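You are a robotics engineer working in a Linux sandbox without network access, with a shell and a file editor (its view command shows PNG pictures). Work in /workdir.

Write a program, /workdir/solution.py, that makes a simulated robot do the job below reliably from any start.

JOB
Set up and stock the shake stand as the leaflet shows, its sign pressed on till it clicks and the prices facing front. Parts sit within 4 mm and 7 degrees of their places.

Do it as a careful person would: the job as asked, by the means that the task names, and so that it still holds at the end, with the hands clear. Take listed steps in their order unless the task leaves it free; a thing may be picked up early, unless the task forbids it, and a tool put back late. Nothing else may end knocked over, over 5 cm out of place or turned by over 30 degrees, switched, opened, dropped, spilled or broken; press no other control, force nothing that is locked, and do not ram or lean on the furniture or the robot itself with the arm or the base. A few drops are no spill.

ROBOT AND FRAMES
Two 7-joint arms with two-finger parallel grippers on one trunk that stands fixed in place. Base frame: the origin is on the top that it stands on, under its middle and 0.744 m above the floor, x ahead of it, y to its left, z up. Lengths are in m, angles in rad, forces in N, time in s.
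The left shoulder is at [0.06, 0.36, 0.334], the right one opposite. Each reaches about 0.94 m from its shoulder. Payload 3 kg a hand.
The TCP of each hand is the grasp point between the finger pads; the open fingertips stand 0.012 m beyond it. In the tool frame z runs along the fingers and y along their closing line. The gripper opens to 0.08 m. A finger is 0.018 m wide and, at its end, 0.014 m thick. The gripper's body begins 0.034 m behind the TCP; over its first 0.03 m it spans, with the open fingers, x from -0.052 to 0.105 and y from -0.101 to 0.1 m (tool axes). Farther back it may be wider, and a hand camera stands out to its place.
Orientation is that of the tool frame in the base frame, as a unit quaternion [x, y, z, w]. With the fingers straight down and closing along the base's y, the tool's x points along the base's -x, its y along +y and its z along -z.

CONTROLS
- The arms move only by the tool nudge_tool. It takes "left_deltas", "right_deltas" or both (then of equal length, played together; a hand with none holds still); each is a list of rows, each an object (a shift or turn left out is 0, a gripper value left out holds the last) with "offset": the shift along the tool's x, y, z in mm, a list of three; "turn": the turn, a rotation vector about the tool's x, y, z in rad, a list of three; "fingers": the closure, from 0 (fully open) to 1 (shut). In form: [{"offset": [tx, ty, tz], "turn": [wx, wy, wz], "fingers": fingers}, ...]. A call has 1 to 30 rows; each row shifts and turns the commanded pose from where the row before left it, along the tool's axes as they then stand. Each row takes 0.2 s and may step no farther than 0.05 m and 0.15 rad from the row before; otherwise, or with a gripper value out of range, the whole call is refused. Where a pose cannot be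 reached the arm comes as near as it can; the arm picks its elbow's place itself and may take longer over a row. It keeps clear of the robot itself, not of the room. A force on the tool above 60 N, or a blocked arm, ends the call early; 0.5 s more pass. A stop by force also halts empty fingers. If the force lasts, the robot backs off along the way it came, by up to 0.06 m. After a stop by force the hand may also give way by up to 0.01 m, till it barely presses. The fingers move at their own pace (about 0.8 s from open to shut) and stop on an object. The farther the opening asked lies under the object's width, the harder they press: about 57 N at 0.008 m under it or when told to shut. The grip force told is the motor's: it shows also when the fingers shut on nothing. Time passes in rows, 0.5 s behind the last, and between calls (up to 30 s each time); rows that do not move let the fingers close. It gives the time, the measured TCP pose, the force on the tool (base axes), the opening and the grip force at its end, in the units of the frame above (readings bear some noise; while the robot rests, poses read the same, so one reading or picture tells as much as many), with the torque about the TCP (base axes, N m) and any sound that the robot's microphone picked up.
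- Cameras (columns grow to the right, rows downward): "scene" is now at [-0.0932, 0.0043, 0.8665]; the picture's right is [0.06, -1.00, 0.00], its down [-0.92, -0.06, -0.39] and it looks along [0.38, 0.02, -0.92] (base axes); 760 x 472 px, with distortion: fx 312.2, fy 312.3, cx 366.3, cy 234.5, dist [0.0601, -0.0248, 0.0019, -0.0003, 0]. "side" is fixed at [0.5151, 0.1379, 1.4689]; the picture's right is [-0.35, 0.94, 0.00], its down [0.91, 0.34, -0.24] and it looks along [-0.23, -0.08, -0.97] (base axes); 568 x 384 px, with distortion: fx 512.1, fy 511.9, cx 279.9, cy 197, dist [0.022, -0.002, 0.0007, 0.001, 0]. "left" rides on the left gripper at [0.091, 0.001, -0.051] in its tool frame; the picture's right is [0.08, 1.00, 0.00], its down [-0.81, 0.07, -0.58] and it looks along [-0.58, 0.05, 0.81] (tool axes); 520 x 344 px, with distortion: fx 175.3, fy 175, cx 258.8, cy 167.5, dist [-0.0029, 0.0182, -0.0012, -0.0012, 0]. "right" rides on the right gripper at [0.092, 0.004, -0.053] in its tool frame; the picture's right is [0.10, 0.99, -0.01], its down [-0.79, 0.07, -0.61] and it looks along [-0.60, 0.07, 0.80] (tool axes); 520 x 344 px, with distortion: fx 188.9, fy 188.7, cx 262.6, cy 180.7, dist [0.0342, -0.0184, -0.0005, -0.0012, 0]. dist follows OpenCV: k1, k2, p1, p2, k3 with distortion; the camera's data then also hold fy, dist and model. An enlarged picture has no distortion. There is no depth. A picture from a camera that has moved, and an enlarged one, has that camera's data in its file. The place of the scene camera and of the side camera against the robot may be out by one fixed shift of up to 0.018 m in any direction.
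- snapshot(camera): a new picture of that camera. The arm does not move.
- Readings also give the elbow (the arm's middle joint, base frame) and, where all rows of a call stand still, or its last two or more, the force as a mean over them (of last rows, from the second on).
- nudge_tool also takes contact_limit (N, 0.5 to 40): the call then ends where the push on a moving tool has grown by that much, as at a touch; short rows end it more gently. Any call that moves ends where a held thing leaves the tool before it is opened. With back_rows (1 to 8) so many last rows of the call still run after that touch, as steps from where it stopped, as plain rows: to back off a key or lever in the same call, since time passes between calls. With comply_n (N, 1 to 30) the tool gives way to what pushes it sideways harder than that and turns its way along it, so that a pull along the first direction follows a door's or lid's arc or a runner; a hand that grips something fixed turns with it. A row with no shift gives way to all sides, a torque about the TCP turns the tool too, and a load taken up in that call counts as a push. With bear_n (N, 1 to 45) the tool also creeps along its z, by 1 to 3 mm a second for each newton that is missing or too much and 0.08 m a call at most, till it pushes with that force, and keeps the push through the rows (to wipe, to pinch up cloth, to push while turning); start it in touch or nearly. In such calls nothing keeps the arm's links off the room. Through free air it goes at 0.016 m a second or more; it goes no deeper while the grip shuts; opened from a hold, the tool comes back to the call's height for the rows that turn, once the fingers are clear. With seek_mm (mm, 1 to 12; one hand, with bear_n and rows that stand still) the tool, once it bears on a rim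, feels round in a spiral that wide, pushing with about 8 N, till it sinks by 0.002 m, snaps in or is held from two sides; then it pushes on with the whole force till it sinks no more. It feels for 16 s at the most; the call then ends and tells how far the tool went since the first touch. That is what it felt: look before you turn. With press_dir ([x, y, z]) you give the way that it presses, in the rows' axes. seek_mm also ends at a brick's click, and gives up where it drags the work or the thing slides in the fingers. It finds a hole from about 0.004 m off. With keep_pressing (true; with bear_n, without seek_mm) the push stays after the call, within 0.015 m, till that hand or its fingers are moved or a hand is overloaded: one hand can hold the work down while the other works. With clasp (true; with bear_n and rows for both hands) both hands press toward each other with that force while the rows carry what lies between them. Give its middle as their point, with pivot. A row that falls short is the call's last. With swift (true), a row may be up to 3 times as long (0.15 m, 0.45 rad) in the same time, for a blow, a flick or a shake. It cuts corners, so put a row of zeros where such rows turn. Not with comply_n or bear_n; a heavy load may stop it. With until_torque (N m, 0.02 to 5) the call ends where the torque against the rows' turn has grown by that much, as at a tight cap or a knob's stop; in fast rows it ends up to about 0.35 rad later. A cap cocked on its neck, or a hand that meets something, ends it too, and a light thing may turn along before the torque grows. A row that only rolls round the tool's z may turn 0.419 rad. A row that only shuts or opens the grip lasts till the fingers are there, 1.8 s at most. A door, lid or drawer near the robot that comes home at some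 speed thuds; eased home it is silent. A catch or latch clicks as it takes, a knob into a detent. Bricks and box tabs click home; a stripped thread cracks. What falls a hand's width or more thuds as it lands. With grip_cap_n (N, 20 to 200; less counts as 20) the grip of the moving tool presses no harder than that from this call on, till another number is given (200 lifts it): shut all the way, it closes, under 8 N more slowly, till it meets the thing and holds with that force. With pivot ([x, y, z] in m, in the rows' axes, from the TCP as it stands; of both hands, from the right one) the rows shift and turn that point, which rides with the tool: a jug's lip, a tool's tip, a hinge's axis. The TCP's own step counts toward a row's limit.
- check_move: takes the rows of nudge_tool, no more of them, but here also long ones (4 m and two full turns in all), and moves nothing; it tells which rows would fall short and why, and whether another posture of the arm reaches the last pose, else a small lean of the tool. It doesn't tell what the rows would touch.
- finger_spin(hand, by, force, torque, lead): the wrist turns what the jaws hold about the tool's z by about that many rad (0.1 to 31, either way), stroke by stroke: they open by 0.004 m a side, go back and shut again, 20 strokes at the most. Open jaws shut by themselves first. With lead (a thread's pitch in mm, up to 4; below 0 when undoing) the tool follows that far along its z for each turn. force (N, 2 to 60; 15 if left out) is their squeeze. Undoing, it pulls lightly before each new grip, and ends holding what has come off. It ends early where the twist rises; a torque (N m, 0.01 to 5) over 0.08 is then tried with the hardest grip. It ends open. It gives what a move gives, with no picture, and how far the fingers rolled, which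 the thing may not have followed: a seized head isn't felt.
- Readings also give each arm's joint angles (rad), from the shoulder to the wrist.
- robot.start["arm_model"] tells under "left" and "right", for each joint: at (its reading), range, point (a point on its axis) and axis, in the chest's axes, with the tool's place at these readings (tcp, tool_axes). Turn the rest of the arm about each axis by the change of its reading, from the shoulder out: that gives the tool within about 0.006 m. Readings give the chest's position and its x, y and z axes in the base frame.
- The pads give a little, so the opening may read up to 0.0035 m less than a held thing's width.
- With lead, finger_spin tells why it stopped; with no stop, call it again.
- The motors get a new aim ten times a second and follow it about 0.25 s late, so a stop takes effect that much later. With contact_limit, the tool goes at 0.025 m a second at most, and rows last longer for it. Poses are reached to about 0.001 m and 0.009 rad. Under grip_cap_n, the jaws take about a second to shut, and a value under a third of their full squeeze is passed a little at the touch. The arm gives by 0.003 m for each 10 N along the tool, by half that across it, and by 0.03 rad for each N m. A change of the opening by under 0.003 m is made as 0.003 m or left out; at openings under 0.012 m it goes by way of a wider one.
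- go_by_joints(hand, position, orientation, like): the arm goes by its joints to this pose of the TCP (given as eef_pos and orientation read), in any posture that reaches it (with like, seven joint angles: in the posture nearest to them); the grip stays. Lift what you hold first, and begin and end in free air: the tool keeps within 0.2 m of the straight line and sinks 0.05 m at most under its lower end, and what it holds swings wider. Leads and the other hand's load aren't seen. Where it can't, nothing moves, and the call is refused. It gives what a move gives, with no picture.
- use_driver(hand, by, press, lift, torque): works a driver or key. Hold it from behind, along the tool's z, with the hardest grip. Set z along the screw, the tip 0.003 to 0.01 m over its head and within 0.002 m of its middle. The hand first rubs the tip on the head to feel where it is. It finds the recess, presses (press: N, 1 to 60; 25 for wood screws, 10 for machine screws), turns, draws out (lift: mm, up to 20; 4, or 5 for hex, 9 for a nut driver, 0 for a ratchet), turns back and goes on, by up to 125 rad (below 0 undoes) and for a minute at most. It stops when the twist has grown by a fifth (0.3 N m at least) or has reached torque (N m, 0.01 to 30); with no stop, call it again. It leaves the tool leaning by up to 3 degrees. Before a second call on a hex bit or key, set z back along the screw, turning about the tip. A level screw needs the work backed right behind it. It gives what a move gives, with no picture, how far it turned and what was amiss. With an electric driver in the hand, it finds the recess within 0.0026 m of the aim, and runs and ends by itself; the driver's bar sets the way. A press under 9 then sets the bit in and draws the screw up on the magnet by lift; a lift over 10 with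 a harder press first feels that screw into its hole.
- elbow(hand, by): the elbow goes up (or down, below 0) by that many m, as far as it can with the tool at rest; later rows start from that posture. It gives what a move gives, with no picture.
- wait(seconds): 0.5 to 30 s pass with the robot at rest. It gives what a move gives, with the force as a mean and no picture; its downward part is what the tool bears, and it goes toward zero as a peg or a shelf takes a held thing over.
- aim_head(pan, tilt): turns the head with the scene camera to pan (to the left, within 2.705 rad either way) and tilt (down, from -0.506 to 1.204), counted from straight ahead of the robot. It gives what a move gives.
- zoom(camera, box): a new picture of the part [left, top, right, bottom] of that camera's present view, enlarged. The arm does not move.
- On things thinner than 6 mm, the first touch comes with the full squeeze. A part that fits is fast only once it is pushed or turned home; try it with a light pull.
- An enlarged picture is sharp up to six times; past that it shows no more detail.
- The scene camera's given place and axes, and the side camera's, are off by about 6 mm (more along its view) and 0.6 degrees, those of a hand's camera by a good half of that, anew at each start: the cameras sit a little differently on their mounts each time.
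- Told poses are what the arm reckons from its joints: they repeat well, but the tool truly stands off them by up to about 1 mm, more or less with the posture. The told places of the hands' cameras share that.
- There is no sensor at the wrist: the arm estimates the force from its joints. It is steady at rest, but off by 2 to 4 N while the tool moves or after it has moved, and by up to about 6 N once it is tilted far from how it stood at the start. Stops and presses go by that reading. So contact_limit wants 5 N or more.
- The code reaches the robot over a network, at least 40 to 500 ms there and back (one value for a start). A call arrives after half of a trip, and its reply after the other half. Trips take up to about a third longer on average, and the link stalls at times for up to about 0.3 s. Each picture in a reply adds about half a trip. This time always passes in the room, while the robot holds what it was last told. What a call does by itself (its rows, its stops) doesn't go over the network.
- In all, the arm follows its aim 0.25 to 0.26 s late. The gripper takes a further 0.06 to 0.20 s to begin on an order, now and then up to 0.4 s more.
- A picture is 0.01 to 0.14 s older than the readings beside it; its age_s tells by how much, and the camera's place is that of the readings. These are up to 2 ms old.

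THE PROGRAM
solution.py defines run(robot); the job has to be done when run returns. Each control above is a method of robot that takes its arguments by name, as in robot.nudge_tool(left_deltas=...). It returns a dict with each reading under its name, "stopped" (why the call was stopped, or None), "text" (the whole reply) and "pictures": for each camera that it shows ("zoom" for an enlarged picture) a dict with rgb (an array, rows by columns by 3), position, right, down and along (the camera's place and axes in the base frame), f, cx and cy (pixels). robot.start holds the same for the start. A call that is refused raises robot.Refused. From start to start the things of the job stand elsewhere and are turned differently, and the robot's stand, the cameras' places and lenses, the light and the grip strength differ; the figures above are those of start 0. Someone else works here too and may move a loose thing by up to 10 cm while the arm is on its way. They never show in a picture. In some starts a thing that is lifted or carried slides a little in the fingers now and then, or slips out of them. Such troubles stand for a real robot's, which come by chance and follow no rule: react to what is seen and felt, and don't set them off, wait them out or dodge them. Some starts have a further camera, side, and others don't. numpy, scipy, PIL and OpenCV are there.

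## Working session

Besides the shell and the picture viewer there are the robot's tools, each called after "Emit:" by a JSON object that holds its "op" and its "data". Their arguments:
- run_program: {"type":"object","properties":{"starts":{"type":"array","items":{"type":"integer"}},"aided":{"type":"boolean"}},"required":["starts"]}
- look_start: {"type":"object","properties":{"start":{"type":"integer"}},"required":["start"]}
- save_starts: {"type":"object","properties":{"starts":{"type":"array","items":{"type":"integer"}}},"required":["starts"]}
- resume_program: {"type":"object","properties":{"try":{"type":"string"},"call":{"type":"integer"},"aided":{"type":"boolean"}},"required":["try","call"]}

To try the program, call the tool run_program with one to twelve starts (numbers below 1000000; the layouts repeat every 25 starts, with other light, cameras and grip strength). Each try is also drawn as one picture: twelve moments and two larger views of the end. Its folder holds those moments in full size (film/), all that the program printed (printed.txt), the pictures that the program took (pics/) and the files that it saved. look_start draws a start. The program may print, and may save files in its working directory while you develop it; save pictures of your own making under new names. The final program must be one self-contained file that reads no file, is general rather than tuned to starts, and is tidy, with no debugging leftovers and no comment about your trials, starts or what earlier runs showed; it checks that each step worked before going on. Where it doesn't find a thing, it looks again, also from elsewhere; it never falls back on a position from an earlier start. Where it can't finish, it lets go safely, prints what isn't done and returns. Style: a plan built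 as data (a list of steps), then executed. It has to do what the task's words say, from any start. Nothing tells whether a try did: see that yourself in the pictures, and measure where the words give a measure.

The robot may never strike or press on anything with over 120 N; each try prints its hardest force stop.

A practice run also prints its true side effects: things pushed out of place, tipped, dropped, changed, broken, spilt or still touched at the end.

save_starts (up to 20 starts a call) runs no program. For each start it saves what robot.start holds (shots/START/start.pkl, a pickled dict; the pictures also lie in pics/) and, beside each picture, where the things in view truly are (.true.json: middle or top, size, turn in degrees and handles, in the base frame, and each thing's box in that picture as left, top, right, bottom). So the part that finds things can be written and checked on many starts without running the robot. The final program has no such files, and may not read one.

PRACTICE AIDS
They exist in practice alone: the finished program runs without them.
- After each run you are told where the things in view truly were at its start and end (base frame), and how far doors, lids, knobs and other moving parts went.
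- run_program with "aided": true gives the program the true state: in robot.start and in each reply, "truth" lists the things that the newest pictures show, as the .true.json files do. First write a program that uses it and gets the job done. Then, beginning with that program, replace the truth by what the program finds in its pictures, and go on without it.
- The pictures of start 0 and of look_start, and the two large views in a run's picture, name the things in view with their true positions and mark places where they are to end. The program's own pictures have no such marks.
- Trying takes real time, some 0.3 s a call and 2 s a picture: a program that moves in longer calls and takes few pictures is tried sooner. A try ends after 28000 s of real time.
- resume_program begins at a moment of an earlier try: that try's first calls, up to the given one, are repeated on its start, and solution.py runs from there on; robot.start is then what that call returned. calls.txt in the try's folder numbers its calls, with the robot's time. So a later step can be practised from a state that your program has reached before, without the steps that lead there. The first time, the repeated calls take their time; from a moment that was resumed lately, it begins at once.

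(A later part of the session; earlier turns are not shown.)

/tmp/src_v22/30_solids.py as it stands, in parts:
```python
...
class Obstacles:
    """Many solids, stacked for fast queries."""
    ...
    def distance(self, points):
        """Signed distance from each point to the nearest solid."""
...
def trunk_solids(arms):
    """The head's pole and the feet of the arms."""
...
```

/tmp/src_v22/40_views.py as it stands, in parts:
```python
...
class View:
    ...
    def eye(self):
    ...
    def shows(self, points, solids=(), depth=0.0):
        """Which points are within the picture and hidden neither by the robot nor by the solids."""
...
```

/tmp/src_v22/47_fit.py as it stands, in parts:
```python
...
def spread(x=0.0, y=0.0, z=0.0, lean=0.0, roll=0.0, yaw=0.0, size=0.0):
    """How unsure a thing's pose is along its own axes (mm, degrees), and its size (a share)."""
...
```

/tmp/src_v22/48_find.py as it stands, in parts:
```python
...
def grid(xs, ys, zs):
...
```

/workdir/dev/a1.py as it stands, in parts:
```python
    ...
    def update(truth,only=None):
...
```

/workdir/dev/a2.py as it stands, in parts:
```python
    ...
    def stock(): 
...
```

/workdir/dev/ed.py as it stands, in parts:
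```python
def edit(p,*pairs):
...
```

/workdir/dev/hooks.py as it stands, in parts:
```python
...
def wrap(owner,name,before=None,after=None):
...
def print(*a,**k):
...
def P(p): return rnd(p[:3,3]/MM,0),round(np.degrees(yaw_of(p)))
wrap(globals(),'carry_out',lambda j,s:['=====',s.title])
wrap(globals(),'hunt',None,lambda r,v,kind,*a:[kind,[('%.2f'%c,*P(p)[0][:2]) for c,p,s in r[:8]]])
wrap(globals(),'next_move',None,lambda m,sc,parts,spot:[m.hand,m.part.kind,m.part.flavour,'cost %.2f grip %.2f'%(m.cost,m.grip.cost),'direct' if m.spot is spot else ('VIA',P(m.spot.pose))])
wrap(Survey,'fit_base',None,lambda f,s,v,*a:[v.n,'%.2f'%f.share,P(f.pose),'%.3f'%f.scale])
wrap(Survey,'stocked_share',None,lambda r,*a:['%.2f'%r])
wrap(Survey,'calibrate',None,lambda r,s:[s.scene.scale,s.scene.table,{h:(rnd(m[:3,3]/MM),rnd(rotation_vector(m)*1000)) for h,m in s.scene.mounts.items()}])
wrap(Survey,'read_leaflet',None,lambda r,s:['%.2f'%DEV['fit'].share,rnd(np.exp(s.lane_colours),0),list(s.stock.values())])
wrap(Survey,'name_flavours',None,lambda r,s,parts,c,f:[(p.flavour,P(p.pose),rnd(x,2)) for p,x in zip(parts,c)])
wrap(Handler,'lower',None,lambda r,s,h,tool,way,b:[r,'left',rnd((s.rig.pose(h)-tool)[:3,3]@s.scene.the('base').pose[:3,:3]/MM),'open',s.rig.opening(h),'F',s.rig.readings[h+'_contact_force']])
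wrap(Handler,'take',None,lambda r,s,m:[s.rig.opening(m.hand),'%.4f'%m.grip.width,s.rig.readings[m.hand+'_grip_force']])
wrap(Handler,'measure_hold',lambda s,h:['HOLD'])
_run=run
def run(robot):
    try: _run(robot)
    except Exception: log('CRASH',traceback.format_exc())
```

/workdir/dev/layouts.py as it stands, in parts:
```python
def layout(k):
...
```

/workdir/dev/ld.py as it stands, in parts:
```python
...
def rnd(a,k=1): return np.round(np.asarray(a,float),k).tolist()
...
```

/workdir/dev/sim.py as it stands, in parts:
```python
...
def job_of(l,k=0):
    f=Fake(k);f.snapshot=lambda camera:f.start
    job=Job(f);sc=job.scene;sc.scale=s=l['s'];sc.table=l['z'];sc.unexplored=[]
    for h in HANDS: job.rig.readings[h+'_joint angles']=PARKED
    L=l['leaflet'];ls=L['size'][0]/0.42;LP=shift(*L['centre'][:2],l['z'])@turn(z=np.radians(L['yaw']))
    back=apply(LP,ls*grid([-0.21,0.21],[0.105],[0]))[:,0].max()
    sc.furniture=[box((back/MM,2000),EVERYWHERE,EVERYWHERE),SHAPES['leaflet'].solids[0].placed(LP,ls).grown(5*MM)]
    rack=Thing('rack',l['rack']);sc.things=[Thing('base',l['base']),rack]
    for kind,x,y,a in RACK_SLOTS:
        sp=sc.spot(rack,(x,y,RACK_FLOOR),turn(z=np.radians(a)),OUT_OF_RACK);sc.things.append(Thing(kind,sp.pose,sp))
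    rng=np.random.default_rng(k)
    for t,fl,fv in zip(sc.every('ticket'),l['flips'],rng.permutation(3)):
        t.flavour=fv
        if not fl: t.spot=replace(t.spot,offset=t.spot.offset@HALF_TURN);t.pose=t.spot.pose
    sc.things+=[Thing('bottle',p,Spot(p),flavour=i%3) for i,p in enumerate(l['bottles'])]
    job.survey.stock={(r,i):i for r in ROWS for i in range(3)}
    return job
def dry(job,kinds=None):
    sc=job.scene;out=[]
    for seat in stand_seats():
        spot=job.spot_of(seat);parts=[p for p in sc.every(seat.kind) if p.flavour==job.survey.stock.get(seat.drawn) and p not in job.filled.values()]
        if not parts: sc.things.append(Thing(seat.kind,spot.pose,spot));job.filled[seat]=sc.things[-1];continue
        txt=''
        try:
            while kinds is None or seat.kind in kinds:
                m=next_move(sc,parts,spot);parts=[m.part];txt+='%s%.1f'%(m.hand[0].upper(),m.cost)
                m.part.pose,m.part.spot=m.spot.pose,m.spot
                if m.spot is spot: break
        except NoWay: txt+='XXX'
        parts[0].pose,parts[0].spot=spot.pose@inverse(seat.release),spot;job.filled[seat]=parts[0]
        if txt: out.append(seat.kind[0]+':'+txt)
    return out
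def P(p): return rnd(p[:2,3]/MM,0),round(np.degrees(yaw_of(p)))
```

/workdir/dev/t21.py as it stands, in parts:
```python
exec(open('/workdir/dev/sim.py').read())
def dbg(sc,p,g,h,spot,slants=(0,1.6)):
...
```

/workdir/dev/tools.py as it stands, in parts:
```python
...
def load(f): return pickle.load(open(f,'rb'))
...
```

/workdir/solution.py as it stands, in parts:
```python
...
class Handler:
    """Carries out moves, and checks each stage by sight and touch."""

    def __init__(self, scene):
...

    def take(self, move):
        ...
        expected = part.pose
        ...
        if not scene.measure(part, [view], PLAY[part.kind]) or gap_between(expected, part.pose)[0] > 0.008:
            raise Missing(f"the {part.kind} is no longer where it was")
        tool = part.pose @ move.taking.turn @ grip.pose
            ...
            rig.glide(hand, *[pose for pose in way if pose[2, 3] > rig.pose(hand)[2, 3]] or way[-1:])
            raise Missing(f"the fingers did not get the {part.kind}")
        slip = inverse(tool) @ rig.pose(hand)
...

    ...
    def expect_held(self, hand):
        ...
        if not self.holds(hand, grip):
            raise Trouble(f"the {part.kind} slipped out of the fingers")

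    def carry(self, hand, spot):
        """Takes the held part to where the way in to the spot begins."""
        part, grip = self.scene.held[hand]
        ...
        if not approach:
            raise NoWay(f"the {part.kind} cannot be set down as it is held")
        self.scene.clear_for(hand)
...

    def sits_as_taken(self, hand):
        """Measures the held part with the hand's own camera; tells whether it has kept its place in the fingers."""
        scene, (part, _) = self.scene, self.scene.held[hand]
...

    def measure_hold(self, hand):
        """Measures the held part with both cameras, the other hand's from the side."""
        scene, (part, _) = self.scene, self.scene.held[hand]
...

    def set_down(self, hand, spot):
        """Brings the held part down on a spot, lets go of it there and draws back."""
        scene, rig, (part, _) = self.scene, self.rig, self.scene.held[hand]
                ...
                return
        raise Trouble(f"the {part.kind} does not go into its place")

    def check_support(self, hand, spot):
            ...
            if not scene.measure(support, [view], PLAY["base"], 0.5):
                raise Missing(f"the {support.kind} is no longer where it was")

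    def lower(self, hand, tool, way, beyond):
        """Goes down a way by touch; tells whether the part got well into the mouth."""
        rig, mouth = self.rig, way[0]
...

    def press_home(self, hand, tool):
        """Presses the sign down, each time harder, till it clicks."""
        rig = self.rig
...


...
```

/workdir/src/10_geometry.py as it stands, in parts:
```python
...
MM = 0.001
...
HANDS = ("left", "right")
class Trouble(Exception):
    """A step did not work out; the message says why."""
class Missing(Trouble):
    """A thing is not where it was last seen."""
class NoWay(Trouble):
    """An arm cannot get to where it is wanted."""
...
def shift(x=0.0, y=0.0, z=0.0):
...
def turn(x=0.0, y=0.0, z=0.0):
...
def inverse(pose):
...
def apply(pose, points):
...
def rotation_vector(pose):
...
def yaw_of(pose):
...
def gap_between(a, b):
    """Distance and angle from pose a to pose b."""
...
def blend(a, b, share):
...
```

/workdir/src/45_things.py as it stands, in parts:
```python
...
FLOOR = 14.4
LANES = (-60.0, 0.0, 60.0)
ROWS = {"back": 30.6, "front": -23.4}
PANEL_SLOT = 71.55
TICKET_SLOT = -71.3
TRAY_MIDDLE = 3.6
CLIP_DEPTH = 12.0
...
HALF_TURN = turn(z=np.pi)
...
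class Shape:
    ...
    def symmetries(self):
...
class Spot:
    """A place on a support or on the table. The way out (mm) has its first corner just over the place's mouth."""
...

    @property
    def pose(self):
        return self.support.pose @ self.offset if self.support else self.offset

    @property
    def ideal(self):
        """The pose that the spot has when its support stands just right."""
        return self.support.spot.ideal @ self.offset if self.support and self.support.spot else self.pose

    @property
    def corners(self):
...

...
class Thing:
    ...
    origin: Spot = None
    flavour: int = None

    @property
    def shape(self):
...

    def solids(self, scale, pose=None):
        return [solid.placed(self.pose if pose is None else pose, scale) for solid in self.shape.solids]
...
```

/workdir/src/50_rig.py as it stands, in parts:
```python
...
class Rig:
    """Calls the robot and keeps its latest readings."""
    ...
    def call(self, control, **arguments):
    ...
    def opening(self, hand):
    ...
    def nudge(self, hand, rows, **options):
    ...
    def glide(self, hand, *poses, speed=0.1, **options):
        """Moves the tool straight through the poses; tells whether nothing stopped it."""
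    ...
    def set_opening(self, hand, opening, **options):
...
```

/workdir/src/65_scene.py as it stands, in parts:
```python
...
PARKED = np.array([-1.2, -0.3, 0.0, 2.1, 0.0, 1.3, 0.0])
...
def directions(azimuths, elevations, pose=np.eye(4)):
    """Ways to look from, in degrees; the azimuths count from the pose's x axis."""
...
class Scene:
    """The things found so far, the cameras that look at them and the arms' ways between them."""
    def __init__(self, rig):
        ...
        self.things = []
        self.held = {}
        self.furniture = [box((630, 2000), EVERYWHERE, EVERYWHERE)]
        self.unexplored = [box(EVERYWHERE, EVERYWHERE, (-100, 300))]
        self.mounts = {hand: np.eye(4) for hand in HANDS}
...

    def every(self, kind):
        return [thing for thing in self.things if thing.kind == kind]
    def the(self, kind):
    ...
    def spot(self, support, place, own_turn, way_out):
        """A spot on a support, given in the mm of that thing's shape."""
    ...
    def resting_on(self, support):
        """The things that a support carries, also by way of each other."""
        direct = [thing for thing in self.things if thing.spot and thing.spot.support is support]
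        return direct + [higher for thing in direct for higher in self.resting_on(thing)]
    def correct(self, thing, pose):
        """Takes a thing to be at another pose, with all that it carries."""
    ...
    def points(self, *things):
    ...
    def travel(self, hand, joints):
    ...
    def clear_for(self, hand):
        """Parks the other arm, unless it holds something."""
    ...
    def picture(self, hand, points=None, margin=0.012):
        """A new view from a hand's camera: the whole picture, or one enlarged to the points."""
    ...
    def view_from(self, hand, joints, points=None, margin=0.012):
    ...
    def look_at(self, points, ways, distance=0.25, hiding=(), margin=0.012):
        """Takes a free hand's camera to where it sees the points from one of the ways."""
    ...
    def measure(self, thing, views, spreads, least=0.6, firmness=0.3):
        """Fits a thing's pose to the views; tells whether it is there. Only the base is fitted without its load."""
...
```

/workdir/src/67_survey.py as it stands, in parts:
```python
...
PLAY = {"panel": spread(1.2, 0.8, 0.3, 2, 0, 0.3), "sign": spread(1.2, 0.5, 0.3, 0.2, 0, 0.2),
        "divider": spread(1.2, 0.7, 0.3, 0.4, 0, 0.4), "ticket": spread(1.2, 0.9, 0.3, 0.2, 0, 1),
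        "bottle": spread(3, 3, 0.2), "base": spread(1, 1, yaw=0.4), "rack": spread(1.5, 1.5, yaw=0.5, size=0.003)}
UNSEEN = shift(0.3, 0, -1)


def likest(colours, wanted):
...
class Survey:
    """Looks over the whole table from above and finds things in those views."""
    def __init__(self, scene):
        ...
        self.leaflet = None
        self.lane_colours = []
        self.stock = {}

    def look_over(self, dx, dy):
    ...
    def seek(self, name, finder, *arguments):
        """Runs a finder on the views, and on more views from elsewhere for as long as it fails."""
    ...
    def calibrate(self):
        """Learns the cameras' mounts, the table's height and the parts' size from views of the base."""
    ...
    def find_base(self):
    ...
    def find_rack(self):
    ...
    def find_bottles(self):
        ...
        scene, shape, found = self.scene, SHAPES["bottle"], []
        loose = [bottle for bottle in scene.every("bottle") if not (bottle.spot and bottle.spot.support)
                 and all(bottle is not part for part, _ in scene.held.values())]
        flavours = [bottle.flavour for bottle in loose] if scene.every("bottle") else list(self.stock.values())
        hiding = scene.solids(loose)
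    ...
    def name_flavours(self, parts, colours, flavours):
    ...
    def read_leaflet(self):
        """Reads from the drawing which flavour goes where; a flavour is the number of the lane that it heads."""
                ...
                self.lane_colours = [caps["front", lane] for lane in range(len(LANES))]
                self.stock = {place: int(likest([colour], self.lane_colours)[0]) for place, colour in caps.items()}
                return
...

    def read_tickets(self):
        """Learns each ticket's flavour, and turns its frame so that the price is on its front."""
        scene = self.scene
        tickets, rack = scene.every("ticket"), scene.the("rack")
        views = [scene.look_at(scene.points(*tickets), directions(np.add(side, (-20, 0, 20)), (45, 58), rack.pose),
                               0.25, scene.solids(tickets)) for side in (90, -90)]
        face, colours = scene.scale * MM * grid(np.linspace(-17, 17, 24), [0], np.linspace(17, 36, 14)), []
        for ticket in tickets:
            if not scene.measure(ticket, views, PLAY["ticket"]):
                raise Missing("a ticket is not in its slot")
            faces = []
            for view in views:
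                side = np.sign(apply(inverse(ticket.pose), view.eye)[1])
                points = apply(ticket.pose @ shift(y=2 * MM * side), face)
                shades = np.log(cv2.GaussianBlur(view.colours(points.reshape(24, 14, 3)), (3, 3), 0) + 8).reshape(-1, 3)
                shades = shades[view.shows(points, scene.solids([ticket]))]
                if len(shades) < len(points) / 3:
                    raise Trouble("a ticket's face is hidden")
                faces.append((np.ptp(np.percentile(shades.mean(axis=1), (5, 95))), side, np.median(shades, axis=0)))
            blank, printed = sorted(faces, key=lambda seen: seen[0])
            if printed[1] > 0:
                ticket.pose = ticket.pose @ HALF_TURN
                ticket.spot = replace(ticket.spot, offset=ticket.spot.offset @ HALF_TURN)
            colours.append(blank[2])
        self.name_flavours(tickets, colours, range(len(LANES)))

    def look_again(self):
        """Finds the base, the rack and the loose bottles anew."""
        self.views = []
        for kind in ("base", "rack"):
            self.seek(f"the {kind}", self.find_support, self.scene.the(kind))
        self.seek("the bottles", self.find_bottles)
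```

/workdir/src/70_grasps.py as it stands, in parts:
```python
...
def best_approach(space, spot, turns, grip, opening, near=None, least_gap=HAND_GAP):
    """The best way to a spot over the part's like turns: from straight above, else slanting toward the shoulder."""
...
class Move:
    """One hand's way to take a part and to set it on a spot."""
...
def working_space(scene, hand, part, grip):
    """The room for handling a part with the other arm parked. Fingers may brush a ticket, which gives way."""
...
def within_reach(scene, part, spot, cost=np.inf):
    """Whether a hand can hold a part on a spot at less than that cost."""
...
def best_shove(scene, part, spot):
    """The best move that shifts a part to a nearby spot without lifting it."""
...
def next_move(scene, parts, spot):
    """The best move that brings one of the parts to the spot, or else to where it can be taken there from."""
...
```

```bash
cd /workdir && cat dev/ed.py dev/ld.py && python - <<'EOF'
exec(open('dev/ed.py').read())
s=open('src/67_survey.py').read()
old=s[s.index('    def read_tickets(self):'):s.index('    def look_again(self):')]
edit('src/67_survey.py',(old,'''    def read_tickets(self):
        """Learns each ticket's flavour, and turns its frame so that the price is on its front."""
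        scene, colours = self.scene, {}
        tickets = scene.every("ticket")
        faces = np.concatenate([apply(ticket.pose, scene.scale * PRICE_FIELD[::6, ::3]) for ticket in tickets])
        for azimuths, elevations in (((-90, -70, -110), (35, 50, 62)), ((-60, -120), (40, 55)), ((-90,), (25, 68))):
            ways = directions([*azimuths, *np.negative(azimuths)], elevations, tickets[0].pose)
            with suppress(NoWay):
                hand = scene.look_at(faces.reshape(-1, 3), ways, 0.22, scene.solids(tickets)).camera
                for ticket in tickets:
                    if colours.get(ticket) is None:
                        colours[ticket] = self.read_ticket(ticket, scene.picture(hand, scene.points(ticket)))
                if all(colour is not None for colour in colours.values()):
                    return self.name_flavours(tickets, list(colours.values()), range(len(LANES)))
        raise Missing("cannot read all the tickets")

    def read_ticket(self, ticket, view):
        """The colour of the face that the view shows, or None. A blank face is the ticket's back."""
        scene = self.scene
        if not scene.measure(ticket, [view], PLAY["ticket"]):
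            return None
        side = np.sign(apply(inverse(ticket.pose), view.eye)[1])
        face = apply(ticket.pose @ shift(y=2 * MM * side), scene.scale * PRICE_FIELD)
        if view.shows(face.reshape(-1, 3), scene.solids([ticket])).mean() < 0.9:
            return None
        colours = cv2.GaussianBlur(view.colours(face), (3, 3), 0) + 8
        shades = np.log(colours.mean(axis=2))
        if (np.abs(shades[2:] - shades[:-2]).mean() > 0.04) == (side > 0):
            ticket.pose = ticket.pose @ HALF_TURN
            ticket.spot = replace(ticket.spot, offset=ticket.spot.offset @ HALF_TURN)
        return np.log(np.median(colours, axis=(0, 1)))

'''),
('''UNSEEN = shift(0.3, 0, -1)
''','''UNSEEN = shift(0.3, 0, -1)
PRICE_FIELD = MM * grid(np.linspace(-18, 18, 37), [0], np.linspace(15, 37, 12)).reshape(37, 12, 3)
'''),
('''        self.lane_colours = []
        self.stock = {}
''','''        self.lane_colours = []
'''),
('list(self.stock.values())','list(scene.stock.values())'),
('self.stock = {place:','scene.stock = {place:'))
edit('src/65_scene.py',('''        self.held = {}
''','''        self.held = {}
        self.stock = {}
'''),
('''    def every(self, kind):''','''    def imagined(self):
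        """A copy in which the things can be moved in thought."""
        scene = copy(self)
        scene.things = deepcopy(self.things)
        return scene

    def every(self, kind):'''))
edit('src/45_things.py',('''    flavour: int = None
''','''    flavour: int = None
    seat: str = None
'''))
EOF
cat > src/80_handling.py <<'EOF'


# ---------------------------------------------------------------------------
# Taking, carrying and setting down
# ---------------------------------------------------------------------------

TOUCH = 8.0

# How a part may sit in the fingers after a good grip, and after it has slid in them.
SNUG = {"ticket": spread(0.2, 0.25, 0.5, 0.3, 0, 0), "bottle": spread(0.8, 0.3, 0.5, 0.2, 0.4, 0),
        **dict.fromkeys(("panel", "sign", "divider"), spread(1.5, 0.25, 0.5, 0.1, 0.3, 0.1))}
SLID = {"ticket": spread(0.3, 4, 6, 8, 0.3, 0.3),
        **dict.fromkeys(("panel", "sign", "divider", "bottle"), spread(5, 0.5, 7, 0.2, 4, 0.2))}

# Sideways offsets (mm) of the tries to get a part into a mouth.
PROBES = ((0, 0), (0, 0), (0, 1.3), (0, -1.3), (1.5, 0), (-1.5, 0))


class Handler:
    """Carries out moves, and checks each stage by sight and touch."""

    def __init__(self, scene):
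        self.scene, self.rig = scene, scene.rig

    def grasp(self, move):
        """Sees where the part stands and closes the fingers on it; gives the way out."""
        scene, rig, hand, part, grip = self.scene, self.rig, move.hand, move.part, move.grip
        expected = part.pose
        view = scene.view_from(hand, move.taking.joints, scene.points(part))
        self.check_support(hand, part.spot)
        if not scene.measure(part, [view], PLAY[part.kind]) or gap_between(expected, part.pose)[0] > 0.008:
            raise Missing(f"the {part.kind} is no longer where it was")
        tool = part.pose @ move.taking.turn @ grip.pose
        way = [shift(*offset) @ tool for offset in move.taking.offsets]
        rig.set_opening(hand, grip.opening)
        rig.glide(hand, *way[::-1], tool, contact_limit=TOUCH)
        if gap_between(rig.pose(hand), tool)[0] < 0.003:
            rig.set_opening(hand, 0)
        if not self.holds(hand, grip):
            rig.set_opening(hand, max(grip.opening, rig.opening(hand)))
            self.draw_back(hand, way)
            raise Missing(f"the fingers did not get the {part.kind}")
        slip = inverse(tool) @ rig.pose(hand)
        pose = grip.pose @ shift(slip[0, 3], 0, slip[2, 3]) @ turn(y=rotation_vector(slip)[1])
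        scene.held[hand] = part, replace(grip, pose=pose)
        part.origin, part.spot = part.spot if part.spot and part.spot.support else Spot(part.pose), None
        return way

    def take(self, move):
        way = self.grasp(move)
        move.part.seat = None
        if self.rig.glide(move.hand, way[0], speed=0.04):
            self.rig.glide(move.hand, *way[1:], speed=0.08)
        self.expect_held(move.hand)

    def shove(self, move):
        """Eases a part off its floor, shifts it to a spot close by and lets go of it there."""
        way, start = self.grasp(move), self.rig.pose(move.hand)
        self.shift_to(move.hand, move.spot)
        change = self.rig.pose(move.hand) @ inverse(start)
        self.let_go(move.hand, move.spot)
        self.draw_back(move.hand, [change @ pose for pose in way])

    def shift_to(self, hand, spot):
        scene, start, (part, grip) = self.scene, self.rig.pose(hand), self.scene.held[hand]
        tool = min((spot.ideal @ own_turn @ grip.pose for own_turn in part.shape.symmetries()),
                   key=lambda pose: gap_between(start, pose)[1])
        self.rig.glide(hand, shift(z=0.002) @ start, speed=0.02)
        self.rig.glide(hand, shift(z=0.002) @ tool, contact_limit=1.5 * TOUCH)
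        self.rig.glide(hand, shift(z=-0.003) @ self.rig.aims[hand], contact_limit=TOUCH)
        if spot.support and spot.support.spot:
            scene.correct(spot.support, spot.support.spot.ideal)

    def let_go(self, hand, spot):
        part, grip = self.scene.held.pop(hand)
        self.rig.set_opening(hand, grip.release)
        part.pose, part.spot = spot.pose, spot

    def draw_back(self, hand, way):
        height = self.rig.pose(hand)[2, 3]
        self.rig.glide(hand, *[pose for pose in way[:-1] if pose[2, 3] > height], way[-1], speed=0.06)

    def holds(self, hand, grip):
        return -min(0.0035, 0.6 * grip.width) < self.rig.opening(hand) - grip.width < 0.0035

    def expect_held(self, hand):
        part, grip = self.scene.held[hand]
        if not self.holds(hand, grip):
            raise Trouble(f"the {part.kind} slipped out of the fingers")

    def carry(self, hand, spot):
        """Takes the held part to where the way in to the spot begins."""
        part, grip = self.scene.held[hand]
        approach = best_approach(working_space(self.scene, hand, part, grip), spot, part.shape.symmetries(),
                                 grip, grip.release, self.rig.joints(hand), least_gap=0.5 * MM)
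        if not approach:
            raise NoWay(f"the {part.kind} cannot be set down as it is held")
        self.scene.clear_for(hand)
        self.scene.travel(hand, approach.joints)
        self.rig.call("wait", seconds=0.5)
        self.expect_held(hand)
        return approach

    def sits_as_taken(self, hand):
        """Measures the held part with the hand's own camera; tells whether it has kept its place in the fingers."""
        scene, (part, _) = self.scene, self.scene.held[hand]
        view, expected = scene.picture(hand, scene.points(part)), part.pose
        return scene.measure(part, [view], SNUG[part.kind], 0.65, 0.4) and gap_between(expected, part.pose)[0] < 0.003

    def measure_hold(self, hand):
        """Measures the held part with both cameras, the other hand's from the side."""
        scene, (part, _) = self.scene, self.scene.held[hand]
        views = [scene.picture(hand, scene.points(part), 0.025)]
        with suppress(NoWay):
            ways = directions((55, 90, 125, -55, -90, -125), (15, 35), self.rig.pose(hand))
            views.append(scene.look_at(scene.points(part), ways, 0.3, scene.solids([part]), 0.025))
        scene.measure(part, views[-1:], SLID[part.kind])
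        scene.measure(part, views, SLID[part.kind] / 3)

    def set_down(self, hand, spot):
        """Brings the held part down on a spot, lets go of it there and draws back."""
        scene, rig, (part, _) = self.scene, self.rig, self.scene.held[hand]
        clips = bool(spot.support) and spot.support.kind == "panel"
        approach = self.carry(hand, spot)
        for number, probe in enumerate(PROBES):
            if not self.sits_as_taken(hand) or number == 1:
                self.measure_hold(hand)
                approach = self.carry(hand, spot)
            self.check_support(hand, spot)
            tool = spot.pose @ shift(*np.multiply(probe, MM)) @ approach.turn @ scene.held[hand][1].pose
            way = [shift(*offset) @ tool for offset in approach.offsets]
            rig.sounds = ""
            down = self.lower(hand, tool, way, 0.002 * clips) and (not clips or self.press_home(hand, tool))
            self.expect_held(hand)
            if down:
                if clips:
                    self.shift_to(hand, spot)
                self.let_go(hand, spot)
                return self.draw_back(hand, [shift(*offset) @ rig.aims[hand] for offset in approach.offsets])
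            self.draw_back(hand, way)
        raise Trouble(f"the {part.kind} does not go into its place")

    def check_support(self, hand, spot):
        """Measures the base or the rack that a spot belongs to, if possible from where the hand now is."""
        scene, support, joints = self.scene, spot and spot.support, self.rig.joints(hand)
        while support and support.spot and support.spot.support:
            support = support.spot.support
        if not support or scene.measure(support, [scene.picture(hand, scene.points(support))], PLAY[support.kind], 0.5):
            return
        view = scene.look_at(scene.points(support), directions(range(0, 360, 45), (40, 60)), 0.33,
                             scene.solids([support]))
        if not scene.measure(support, [view], PLAY[support.kind], 0.5):
            raise Missing(f"the {support.kind} is no longer where it was")
        scene.clear_for(hand)
        scene.travel(hand, joints)

    def lower(self, hand, tool, way, beyond):
        """Goes down a way by touch; tells whether the part got well into the mouth."""
        rig, mouth = self.rig, way[0]
        if not rig.glide(hand, *way[::-1], contact_limit=1.5 * TOUCH):
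            return False
        trim = blend(np.eye(4), inverse(rig.pose(hand)) @ mouth, 0.8)
        rig.glide(hand, mouth @ trim, shift(z=-beyond) @ tool @ trim, contact_limit=TOUCH, speed=0.025)
        depth, before = mouth[2, 3] - tool[2, 3] - 0.003, np.inf
        while 0.002 < (height := rig.pose(hand)[2, 3] - tool[2, 3]) < before - 0.0008:
            rig.glide(hand, shift(z=-height) @ rig.pose(hand), contact_limit=TOUCH, speed=0.025)
            before = height
        return height < 0.45 * depth

    def press_home(self, hand, tool):
        """Presses the sign down, each time harder, till it clicks."""
        rig = self.rig
        for force in (16, 26, 36, 45):
            if "snap" in rig.sounds or rig.pose(hand)[2, 3] < tool[2, 3] - 0.004:
                break
            rig.nudge(hand, [{}] * 8, bear_n=force, press_dir=(-rig.pose(hand)[2, :3]).tolist())
            rig.aims[hand] = rig.pose(hand)
        return "snap" in rig.sounds
EOF
```

```text
def edit(p,*pairs):
    p=p if '/' in p else '/workdir/src/'+p;s=open(p).read()
    for a,b in pairs:
        assert s.count(a)==1,(p,a,s.count(a))
        s=s.replace(a,b)
    open(p,'w').write(s)
exec(open('/workdir/dev/off.py').read())
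from PIL import Image
from mont import mont
def rnd(a,k=1): return np.round(np.asarray(a,float),k).tolist()
def last(): return sorted(glob.glob('/workdir/runs/*'))[-1]
def ldv(run,n):
    if isinstance(run,int): run=glob.glob('/workdir/runs/%03d_*'%run)[0]
    d=pickle.load(open('%s/p%03d.pkl'%(run,n),'rb'));v=View.__new__(View);v.__dict__.update(d['view'])
    v.covers=[Solid(**s) for s in v.covers];v.image=v.rgb.astype(np.float32);v.d=d;v.things=[Thing(**t) for t in d['things']]
    return v
def draw(v,items,k=2,solids=(),gain=None):
    a=v.rgb*(gain or 230/np.percentile(v.rgb,99));im=cv2.resize(np.clip(a,0,255).astype(np.uint8),None,fx=k,fy=k,interpolation=cv2.INTER_CUBIC)
    for shape,pose,s in items:
        P=moved(pose,s,np.zeros(7));e=apply(P,shape.edges_seen_from(apply(np.linalg.inv(P),v.eye)))
        ok=v.shows(e.mean(1),[x.placed(pose,s) for x in shape.solids]+list(solids),0.0003)
        for (p,q),o in zip((v.project(e)+0.5)*k-0.5,ok):
            if o: m=p+(q-p)*0.5;cv2.line(im,tuple((p*16).astype(int).tolist()),tuple((m*16).astype(int).tolist()),(255,0,0),1,cv2.LINE_AA,4)
    cv2.putText(im,str(v.__dict__.get('n','')),(3,14),0,0.5,(0,255,255))
    return Image.fromarray(im)
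def recal(V,P0,s):
    M=[]
    for v in V:
        f=Fit(P0,s)
        for sp in(spread(7,7,yaw=3,size=0.05),spread(2,2,0,.4,.4,1,0.015)): f=fit([v],SHAPES['base'],f.pose,f.scale,sp)
        M+=f.matches
    return calibrate(M,P0,s,{h:np.eye(4) for h in HANDS})
```

```bash
cd /workdir && python - <<'EOF'
exec(open('dev/ed.py').read())
edit('src/45_things.py',('''        return self.support.spot.ideal @ self.offset if self.support and self.support.spot else self.pose
''','''        return self.support.spot.ideal @ self.offset if self.support and self.support.support else self.pose
'''),('''    def solids(self, scale, pose=None):''','''    @property
    def support(self):
        return self.spot and self.spot.support

    @property
    def stack(self):
        """The thing and all that is under it, from the table up."""
        return [*self.support.stack, self] if self.support else [self]

    def solids(self, scale, pose=None):'''))
edit('src/65_scene.py',('if thing.spot and thing.spot.support is support]','if thing.support is support]'))
edit('src/67_survey.py',('''        loose = [bottle for bottle in scene.every("bottle") if not (bottle.spot and bottle.spot.support)
                 and all(bottle is not part for part, _ in scene.held.values())]
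''','''        loose = [bottle for bottle in scene.every("bottle") if bottle.spot and not bottle.support]
'''))
edit('src/80_handling.py',('''        part.origin, part.spot = part.spot if part.spot and part.spot.support else Spot(part.pose), None
''','''        part.origin = part.spot if part.support else Spot(part.pose)
        part.spot = None
'''),('''        self.check_support(hand, part.spot)
''','''        self.check_support(hand, part.support)
'''),('''            self.check_support(hand, spot)
''','''            self.check_support(hand, spot.support)
'''),('''        if spot.support and spot.support.spot:
''','''        if spot.support and spot.support.support:
'''))
s=open('src/80_handling.py').read()
old=s[s.index('    def check_support('):s.index('    def lower(')]
edit('src/80_handling.py',(old,'''    def check_support(self, hand, support):
        """Measures the base or the rack under a part, if possible from where the hand now is."""
        scene, joints, foot = self.scene, self.rig.joints(hand), support and support.stack[0]
        if not foot or scene.measure(foot, [scene.picture(hand, scene.points(foot))], PLAY[foot.kind], 0.5):
            return
        view = scene.look_at(scene.points(foot), directions(range(0, 360, 45), (40, 60)), 0.33, scene.solids([foot]))
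        if not scene.measure(foot, [view], PLAY[foot.kind], 0.5):
            raise Missing(f"the {foot.kind} is no longer where it was")
        scene.clear_for(hand)
        scene.travel(hand, joints)

'''))
EOF
cat > src/75_stand.py <<'EOF'


# ---------------------------------------------------------------------------
# The places in the stand, and where its base has to be for the hands to get at them
# ---------------------------------------------------------------------------

QUARTER_TURN = turn(z=np.pi / 2)


@dataclass(eq=False)
class Seat:
    """A part's place in the stand: on what, where (mm), the way out, its cap in the drawing and how it is turned.

    The part is let go at the release pose, counted from its place.
    """
    name: str
    kind: str
    support: str
    place: tuple
    way_out: tuple
    drawn: tuple = None
    turn: np.ndarray = field(default_factory=shift)
    release: np.ndarray = field(default_factory=shift)

    def spot(self, scene):
        return scene.spot(scene.the(self.support), self.place, self.turn @ self.release, self.way_out)

    def parts(self, scene):
        """The part that is in this seat, or else the loose ones that are meant for it."""
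        parts = scene.every(self.kind)
        return ([part for part in parts if part.seat == self.name]
                or [part for part in parts if not part.seat and part.flavour == scene.stock.get(self.drawn)])

    def settle(self, scene, part):
        """Takes a part to sit in this seat."""
        part.spot = scene.spot(scene.the(self.support), self.place, self.turn, self.way_out)
        part.pose, part.seat = part.spot.pose, self.name


def stand_seats():
    """The parts' places, in the order of the leaflet."""
    sides = ("left", "middle", "right")
    seats = [Seat("back panel", "panel", "base", (0, PANEL_SLOT, FLOOR), ((0, 0, 38),)),
             Seat("sign", "sign", "panel", (0, 0, 150 - CLIP_DEPTH), ((0, 0, 16), (0, 0, 30), (0, -28, 70)))]
    seats += [Seat(f"{side} divider", "divider", "base", (x, TRAY_MIDDLE, FLOOR),
                   ((0, 0, 38), (0, 0, 52), (0, -28, 92)), turn=QUARTER_TURN)
              for side, x in (("left", -30), ("right", 30))]
    seats += [Seat(f"{row} {sides[lane]} bottle", "bottle", "base", (x, y, FLOOR),
                   ((0, 0, 38), (0, -24, 82)), (row, lane))
              for row, y in ROWS.items() for lane, x in enumerate(LANES)]
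    seats += [Seat(f"{sides[1 + out]} ticket", "ticket", "base", (LANES[1 + out], TICKET_SLOT, FLOOR),
                   ((0, 0, 13), (3.5 * out, 0, 15), (3.5 * out, 0, 24), (3.5 * out, -12, 64)), ("front", 1 + out),
                   release=shift(0.3 * MM * out, 0, (1 + 1.5 * abs(out)) * MM) @ turn(y=0.045 * out))
              for out in (0, -1, 1)]
    return seats


def miss_of(scene, part):
    """How far a seated part's middle is from its place, and how far the part is turned from it."""
    middle = shift(z=part.shape.height / 2 * scene.scale * MM)
    return gap_between(part.spot.ideal @ middle, part.pose @ middle)


def seats_in_reach(scene, base_pose, seats, cost):
    """Whether each part could be held in its seat at less than that cost, with the base at that pose."""
    scene = scene.imagined()
    scene.the("base").pose = base_pose
    for seat in seats:
        seat.settle(scene, seat.parts(scene)[0])
    for seat in reversed(seats):
        (part,) = seat.parts(scene)
        if not within_reach(scene, part, seat.spot(scene), cost):
            return False
        scene.things.remove(part)
    return True


def can_build(scene, base_pose, seats):
    """Whether each part could be brought to its seat, with the base at that pose."""
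    scene = scene.imagined()
    scene.the("base").pose = base_pose
    try:
        for seat in seats:
            seat.settle(scene, next_move(scene, seat.parts(scene), seat.spot(scene)).part)
    except NoWay:
        return False
    return True


def free_poses(scene, base):
    """Poses that the base could be slid to, by how far its corners would have to go."""
    others = Obstacles([*scene.furniture, *scene.solids([base]), *trunk_solids(scene.rig.arms.values())])
    steps, points = np.array([-90, -60, -40, -20, 0, 20, 40, 60, 90]) * MM, scene.points(base)
    changes = grid(steps, steps, np.radians([-75, -55, -40, -25, -12, 0, 12, 25, 40, 55, 75]))
    for x, y, yaw in sorted(changes, key=lambda change: np.linalg.norm(change * [1, 1, 0.1])):
        pose = shift(x, y) @ base.pose @ turn(z=yaw)
        if others.distance(apply(pose @ inverse(base.pose), points)).min() > 0.02:
            yield pose


def better_place(scene, seats):
    """A move of the base to where the stand can be built, unless it can be built where it is."""
    base = scene.the("base")
    if seats_in_reach(scene, base.pose, seats, 4.5) and can_build(scene, base.pose, seats):
        return Move()
    for pose in free_poses(scene, base):
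        move = seats_in_reach(scene, pose, seats, 2.8) and best_shove(scene, base, Spot(pose))
        if move and can_build(scene, pose, seats):
            return move
    return Move()
EOF
cat > src/90_plan.py <<'EOF'


# ---------------------------------------------------------------------------
# The job
# ---------------------------------------------------------------------------

TRIES = 5
WITHIN = 0.003, np.radians(5)
SHOVABLE = 0.008, np.radians(12)
ASKEW = spread(4, 4, 5, 5, 5, 4)


class Job:
    """The actions that the plan's steps name."""

    def __init__(self, robot):
        self.rig = Rig(robot)
        self.scene = Scene(self.rig)
        self.survey = Survey(self.scene)
        self.handler = Handler(self.scene)

    def find_things(self):
        for hand in HANDS:
            self.rig.glide(hand, shift(-0.14, 0, 0.08) @ self.rig.pose(hand), speed=0.2)
        survey = self.survey
        survey.seek("the leaflet", survey.find_leaflet)
        survey.find_base()
        survey.calibrate()
        survey.read_leaflet()
        survey.find_rack()
        survey.seek("the bottles", survey.find_bottles)

    def read_tickets(self):
        self.survey.read_tickets()

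    def make_room(self, *seats):
        if move := better_place(self.scene, seats):
            self.handler.shove(move)
            self.survey.seek("the base", self.survey.find_support, move.part)

    def fill(self, seat):
        """Brings a fitting part to a seat, and sees that it sits there."""
        scene, views = self.scene, []
        for _ in range(4):
            if self.sits(seat, views):
                return
            parts, spot = seat.parts(scene), seat.spot(scene)
            if parts[0].seat and (seat.kind == "sign" or all(np.less(miss_of(scene, parts[0]), SHOVABLE))):
                move = best_shove(scene, parts[0], spot)
                if not move:
                    raise NoWay(f"no hand can set the {seat.name} right")
                self.handler.shove(move)
            else:
                move = next_move(scene, parts, spot)
                self.handler.take(move)
                self.handler.set_down(move.hand, move.spot)
            if move.spot is spot:
                seat.settle(scene, move.part)
                views = [] if seat.kind in ("panel", "sign") else [scene.picture(move.hand, scene.points(move.part))]
        raise Trouble(f"the {seat.name} does not sit in its place")

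    def sits(self, seat, views):
        """Whether a seat holds its part just right; looks from two sides unless the views show that it does."""
        scene, part = self.scene, seat.parts(self.scene)[0]
        if not part.seat:
            return False
        if not (scene.measure(part, views, PLAY[part.kind]) and all(np.less(miss_of(scene, part), WITHIN))):
            part.pose = part.spot.pose
            views = self.side_views(part)
            for thing in part.stack[1:]:
                if not any(scene.measure(thing, views, spreads) for spreads in (PLAY[thing.kind], ASKEW)):
                    raise Missing(f"the {thing.kind} is not in its place")
        return all(np.less(miss_of(scene, part), WITHIN))

    def side_views(self, *parts):
        """Views of parts in the stand from its left and from its right, from where the base is measured too."""
        scene, base, views, base_views = self.scene, self.scene.the("base"), [], []
        for azimuths in ((-65, -35, 35, 65), (-115, -145, 145, 115)):
            ways = directions(azimuths, (45, 65), base.pose)
            views.append(scene.look_at(scene.points(*parts), ways, 0.27, scene.solids(parts)))
            base_views.append(scene.picture(views[-1].camera, scene.points(base)))
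        if not scene.measure(base, base_views, PLAY["base"], 0.5):
            raise Missing("the base is no longer where it was")
        return views

    def check(self, *seats):
        """Looks the finished stand over, and sets right what has shifted."""
        self.survey.read_tickets()
        views = self.side_views(*[seat.parts(self.scene)[0] for seat in seats])
        self.scene.measure(self.scene.the("panel"), views, PLAY["panel"])
        for seat in seats:
            if not self.sits(seat, views):
                self.fill(seat)

    def clear_hands(self):
        for hand in HANDS:
            self.scene.travel(hand, PARKED)

    def recover(self, trouble):
        """Gets back to empty hands and a known table."""
        scene = self.scene
        if isinstance(trouble, Missing):
            self.survey.look_again()
        for hand, (part, grip) in list(scene.held.items()):
            if self.handler.holds(hand, grip):
                self.handler.set_down(hand, part.origin)
            else:
                del scene.held[hand]
                part.pose, part.spot = part.origin.pose, part.origin
                self.survey.look_again()


@dataclass
class Step:
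    title: str
    action: object
    arguments: tuple = ()


def make_plan():
    panel, sign, *others = seats = stand_seats()
    return [Step("find the parts and read the leaflet", Job.find_things),
            Step("read the price tickets", Job.read_tickets),
            Step("see that the hands can get at the base", Job.make_room, seats),
            Step("stand the back panel in the base", Job.fill, (panel,)),
            Step("press the sign on till it clicks", Job.fill, (sign,)),
            *[Step(f"put in the {seat.name}", Job.fill, (seat,)) for seat in others],
            Step("check the stand", Job.check, [seat for seat in seats if seat.kind not in ("panel", "divider")]),
            Step("take the hands clear", Job.clear_hands)]


def carry_out(job, step):
    for tries_left in reversed(range(TRIES)):
        try:
            return step.action(job, *step.arguments)
        except Trouble as trouble:
            print(f"{step.title}: {trouble}")
            job.recover(trouble)
            if not tries_left:
                raise


def run(robot):
    job, plan = Job(robot), make_plan()
    for number, step in enumerate(plan):
        try:
            carry_out(job, step)
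        except Trouble as trouble:
            print(f"Stopped, because {trouble}. Not done: {'; '.join(later.title for later in plan[number:])}.")
            return
    print("The stand is set up and stocked.")
EOF
cat dev/off.py; python - <<'EOF'
exec(open('/workdir/dev/ed.py').read())
s=open('/workdir/dev/sim.py').read()
s=s.replace("job.survey.stock={","sc.stock={")
s=s[:s.index('def dry(')]+'''def dry(job,kinds=None):
    sc=job.scene;out=[]
    for seat in stand_seats():
        spot=seat.spot(sc);parts=seat.parts(sc)
        txt=''
        try:
            while kinds is None or seat.kind in kinds:
                m=next_move(sc,parts,spot);parts=[m.part];txt+='%s%.1f'%(m.hand[0].upper(),m.cost)
                m.part.pose,m.part.spot=m.spot.pose,m.spot
                if m.spot is spot: break
        except NoWay: txt+='XXX'
        seat.settle(sc,parts[0])
        if txt: out.append(seat.kind[0]+':'+txt)
    return out
def P(p): return rnd(p[:2,3]/MM,0),round(np.degrees(yaw_of(p)))
'''
s=s.replace("    sc.things+=[Thing('bottle',p,Spot(p),flavour=i%3) for i,p in enumerate(l['bottles'])]","    B=(list(l['bottles'])+[shift(0.3,-0.55-0.08*i,l['z']) for i in range(6)])[:6]\n    sc.things+=[Thing('bottle',p,Spot(p),flavour=i%3) for i,p in enumerate(B)]")
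open('/workdir/dev/sim.py','w').write(s)
EOF
cat > dev/t23.py <<'EOF'
exec(open('/workdir/dev/sim.py').read())
for k in map(int,sys.argv[1:]):
    l=layout(k);t=time.time();job=job_of(l,k);m=better_place(job.scene,stand_seats())
    print(k,P(l['base']),'->',m and (P(m.spot.pose),m.hand,round(m.cost,1)) or 'stay','%.0fs'%(time.time()-t),flush=True)
    if m:
        job.scene.the('base').pose=m.spot.pose;print('   ',*dry(job),flush=True)
EOF
export OMP_NUM_THREADS=1; (timeout 550 python dev/t23.py 4 8 11 > /tmp/a.txt 2>&1 &  timeout 550 python dev/t23.py 7 9 0 > /tmp/b.txt 2>&1; wait); cat /tmp/a.txt /tmp/b.txt
```

```text
import sys,glob,pickle,time; sys.path[:0]=['/workdir/dev','/workdir']
exec(''.join(open(f).read() for f in sorted(glob.glob('/workdir/src/*.py'))))
from tools import truth
class Fake:
    Refused=Exception
    def __init__(s,k): s.start=pickle.load(open(f'/workdir/shots/{k}/start.pkl','rb'))
4 ([184.0, 41.0], -91) -> (([274.0, -49.0], -66), 'right', np.float64(1.4)) 218s
    p:R1.1 s:L1.0 d:R0.6 d:L1.3 b:L1.0 b:R1.5 b:L1.5 b:L0.8 b:L0.2 b:L0.3 t:L3.3 t:L3.9 t:R3.3
8 ([372.0, 88.0], 111) -> (([352.0, 88.0], 111), 'left', np.float64(1.3)) 35s
    p:R1.0 s:L1.0 d:R0.9 d:L1.0 b:R0.9 b:L2.1 b:R1.2 b:L0.8 b:L0.6 b:R0.5 t:L1.9 t:L5.0R2.2 t:L2.1
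11 ([321.0, 10.0], -76) -> stay 55s
7 ([289.0, 181.0], -88) -> (([329.0, 201.0], -48), 'right', np.float64(1.6)) 109s
    p:L0.9 s:L1.0 d:L3.5 d:L5.8 b:L2.3 b:R1.2 b:L0.9 b:R0.9 b:L1.0 b:L0.2 t:L2.7 t:L3.8 t:L1.8
9 ([281.0, 98.0], -125) -> (([301.0, 78.0], -125), 'left', np.float64(1.8)) 43s
    p:R0.9 s:L0.9 d:R0.6 d:L1.4 b:R1.0 b:R2.8 b:L1.3 b:L0.4 b:L0.8 b:L0.7 t:R2.6 t:L1.7L6.2 t:L2.7
0 ([211.0, 8.0], 61) -> stay 27s
```

```bash
cd /workdir && python - <<'EOF'
exec(open('dev/ed.py').read())
edit('dev/hooks.py',("wrap(Survey,'fit_base',","wrap(Survey,'fit_support',"),
("wrap(Survey,'stocked_share',None,lambda r,*a:['%.2f'%r])\n","wrap(Survey,'read_ticket',None,lambda r,s,t,v:[r,round(np.degrees(yaw_of(t.pose))),[x['yaw'] for x in DEV['truth'] if x['name']=='price ticket' and 'size' in x and np.hypot(*(x['centre']-t.pose[:3,3])[:2])<0.02]])\nwrap(globals(),'better_place',None,lambda m,sc,seats:[P(sc.the('base').pose),m and (m.hand,P(m.spot.pose)) or 'stay'])\nwrap(Handler,'shove',lambda s,m:['SHOVE',m.part.kind])\nwrap(Job,'sits',None,lambda r,j,seat,v:[r,rnd(np.multiply(miss_of(j.scene,seat.parts(j.scene)[0]),(1000,57.3))) if seat.parts(j.scene)[0].seat else '-'])\n"),
("list(s.stock.values())","list(s.scene.stock.values())"),
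("wrap(Handler,'take',","wrap(Handler,'grasp',"),
("wrap(globals(),'carry_out',lambda j,s:['=====',s.title])\n",'''class Pick(pickle.Pickler):
    def persistent_id(s,o):
        if isinstance(o,type) and o.__name__ in globals() and globals()[o.__name__] is o and o.__module__==Job.__module__: return o.__name__
        if isinstance(o,Rig): return 'RIG'
def save_state(j,s):
    v=j.survey.views;j.survey.views=[]
    try: Pick(open('state%04d.pkl'%DEV.get('calls',0),'wb')).dump((s.title,j))
    finally: j.survey.views=v
    return ['=====',s.title]
def load_state(robot,path):
    rig=Rig(robot)
    class U(pickle.Unpickler):
        def persistent_load(s,n): return rig if n=='RIG' else globals()[n]
    return U(open(path,'rb')).load()
wrap(globals(),'carry_out',save_state)
'''),
('''    try: _run(robot)
''','''    try:
        if 'RESUME' in globals():
            title,job=load_state(robot,RESUME);plan=make_plan();plan=plan[[s.title for s in plan].index(title):]
            globals()['make_plan']=lambda:plan;Job.__init__=lambda s,r:s.__dict__.update(job.__dict__)
        _run(robot)
'''))
EOF
./mk && cp -r src /tmp/src_v23 && echo ok
```

```text
ok
```

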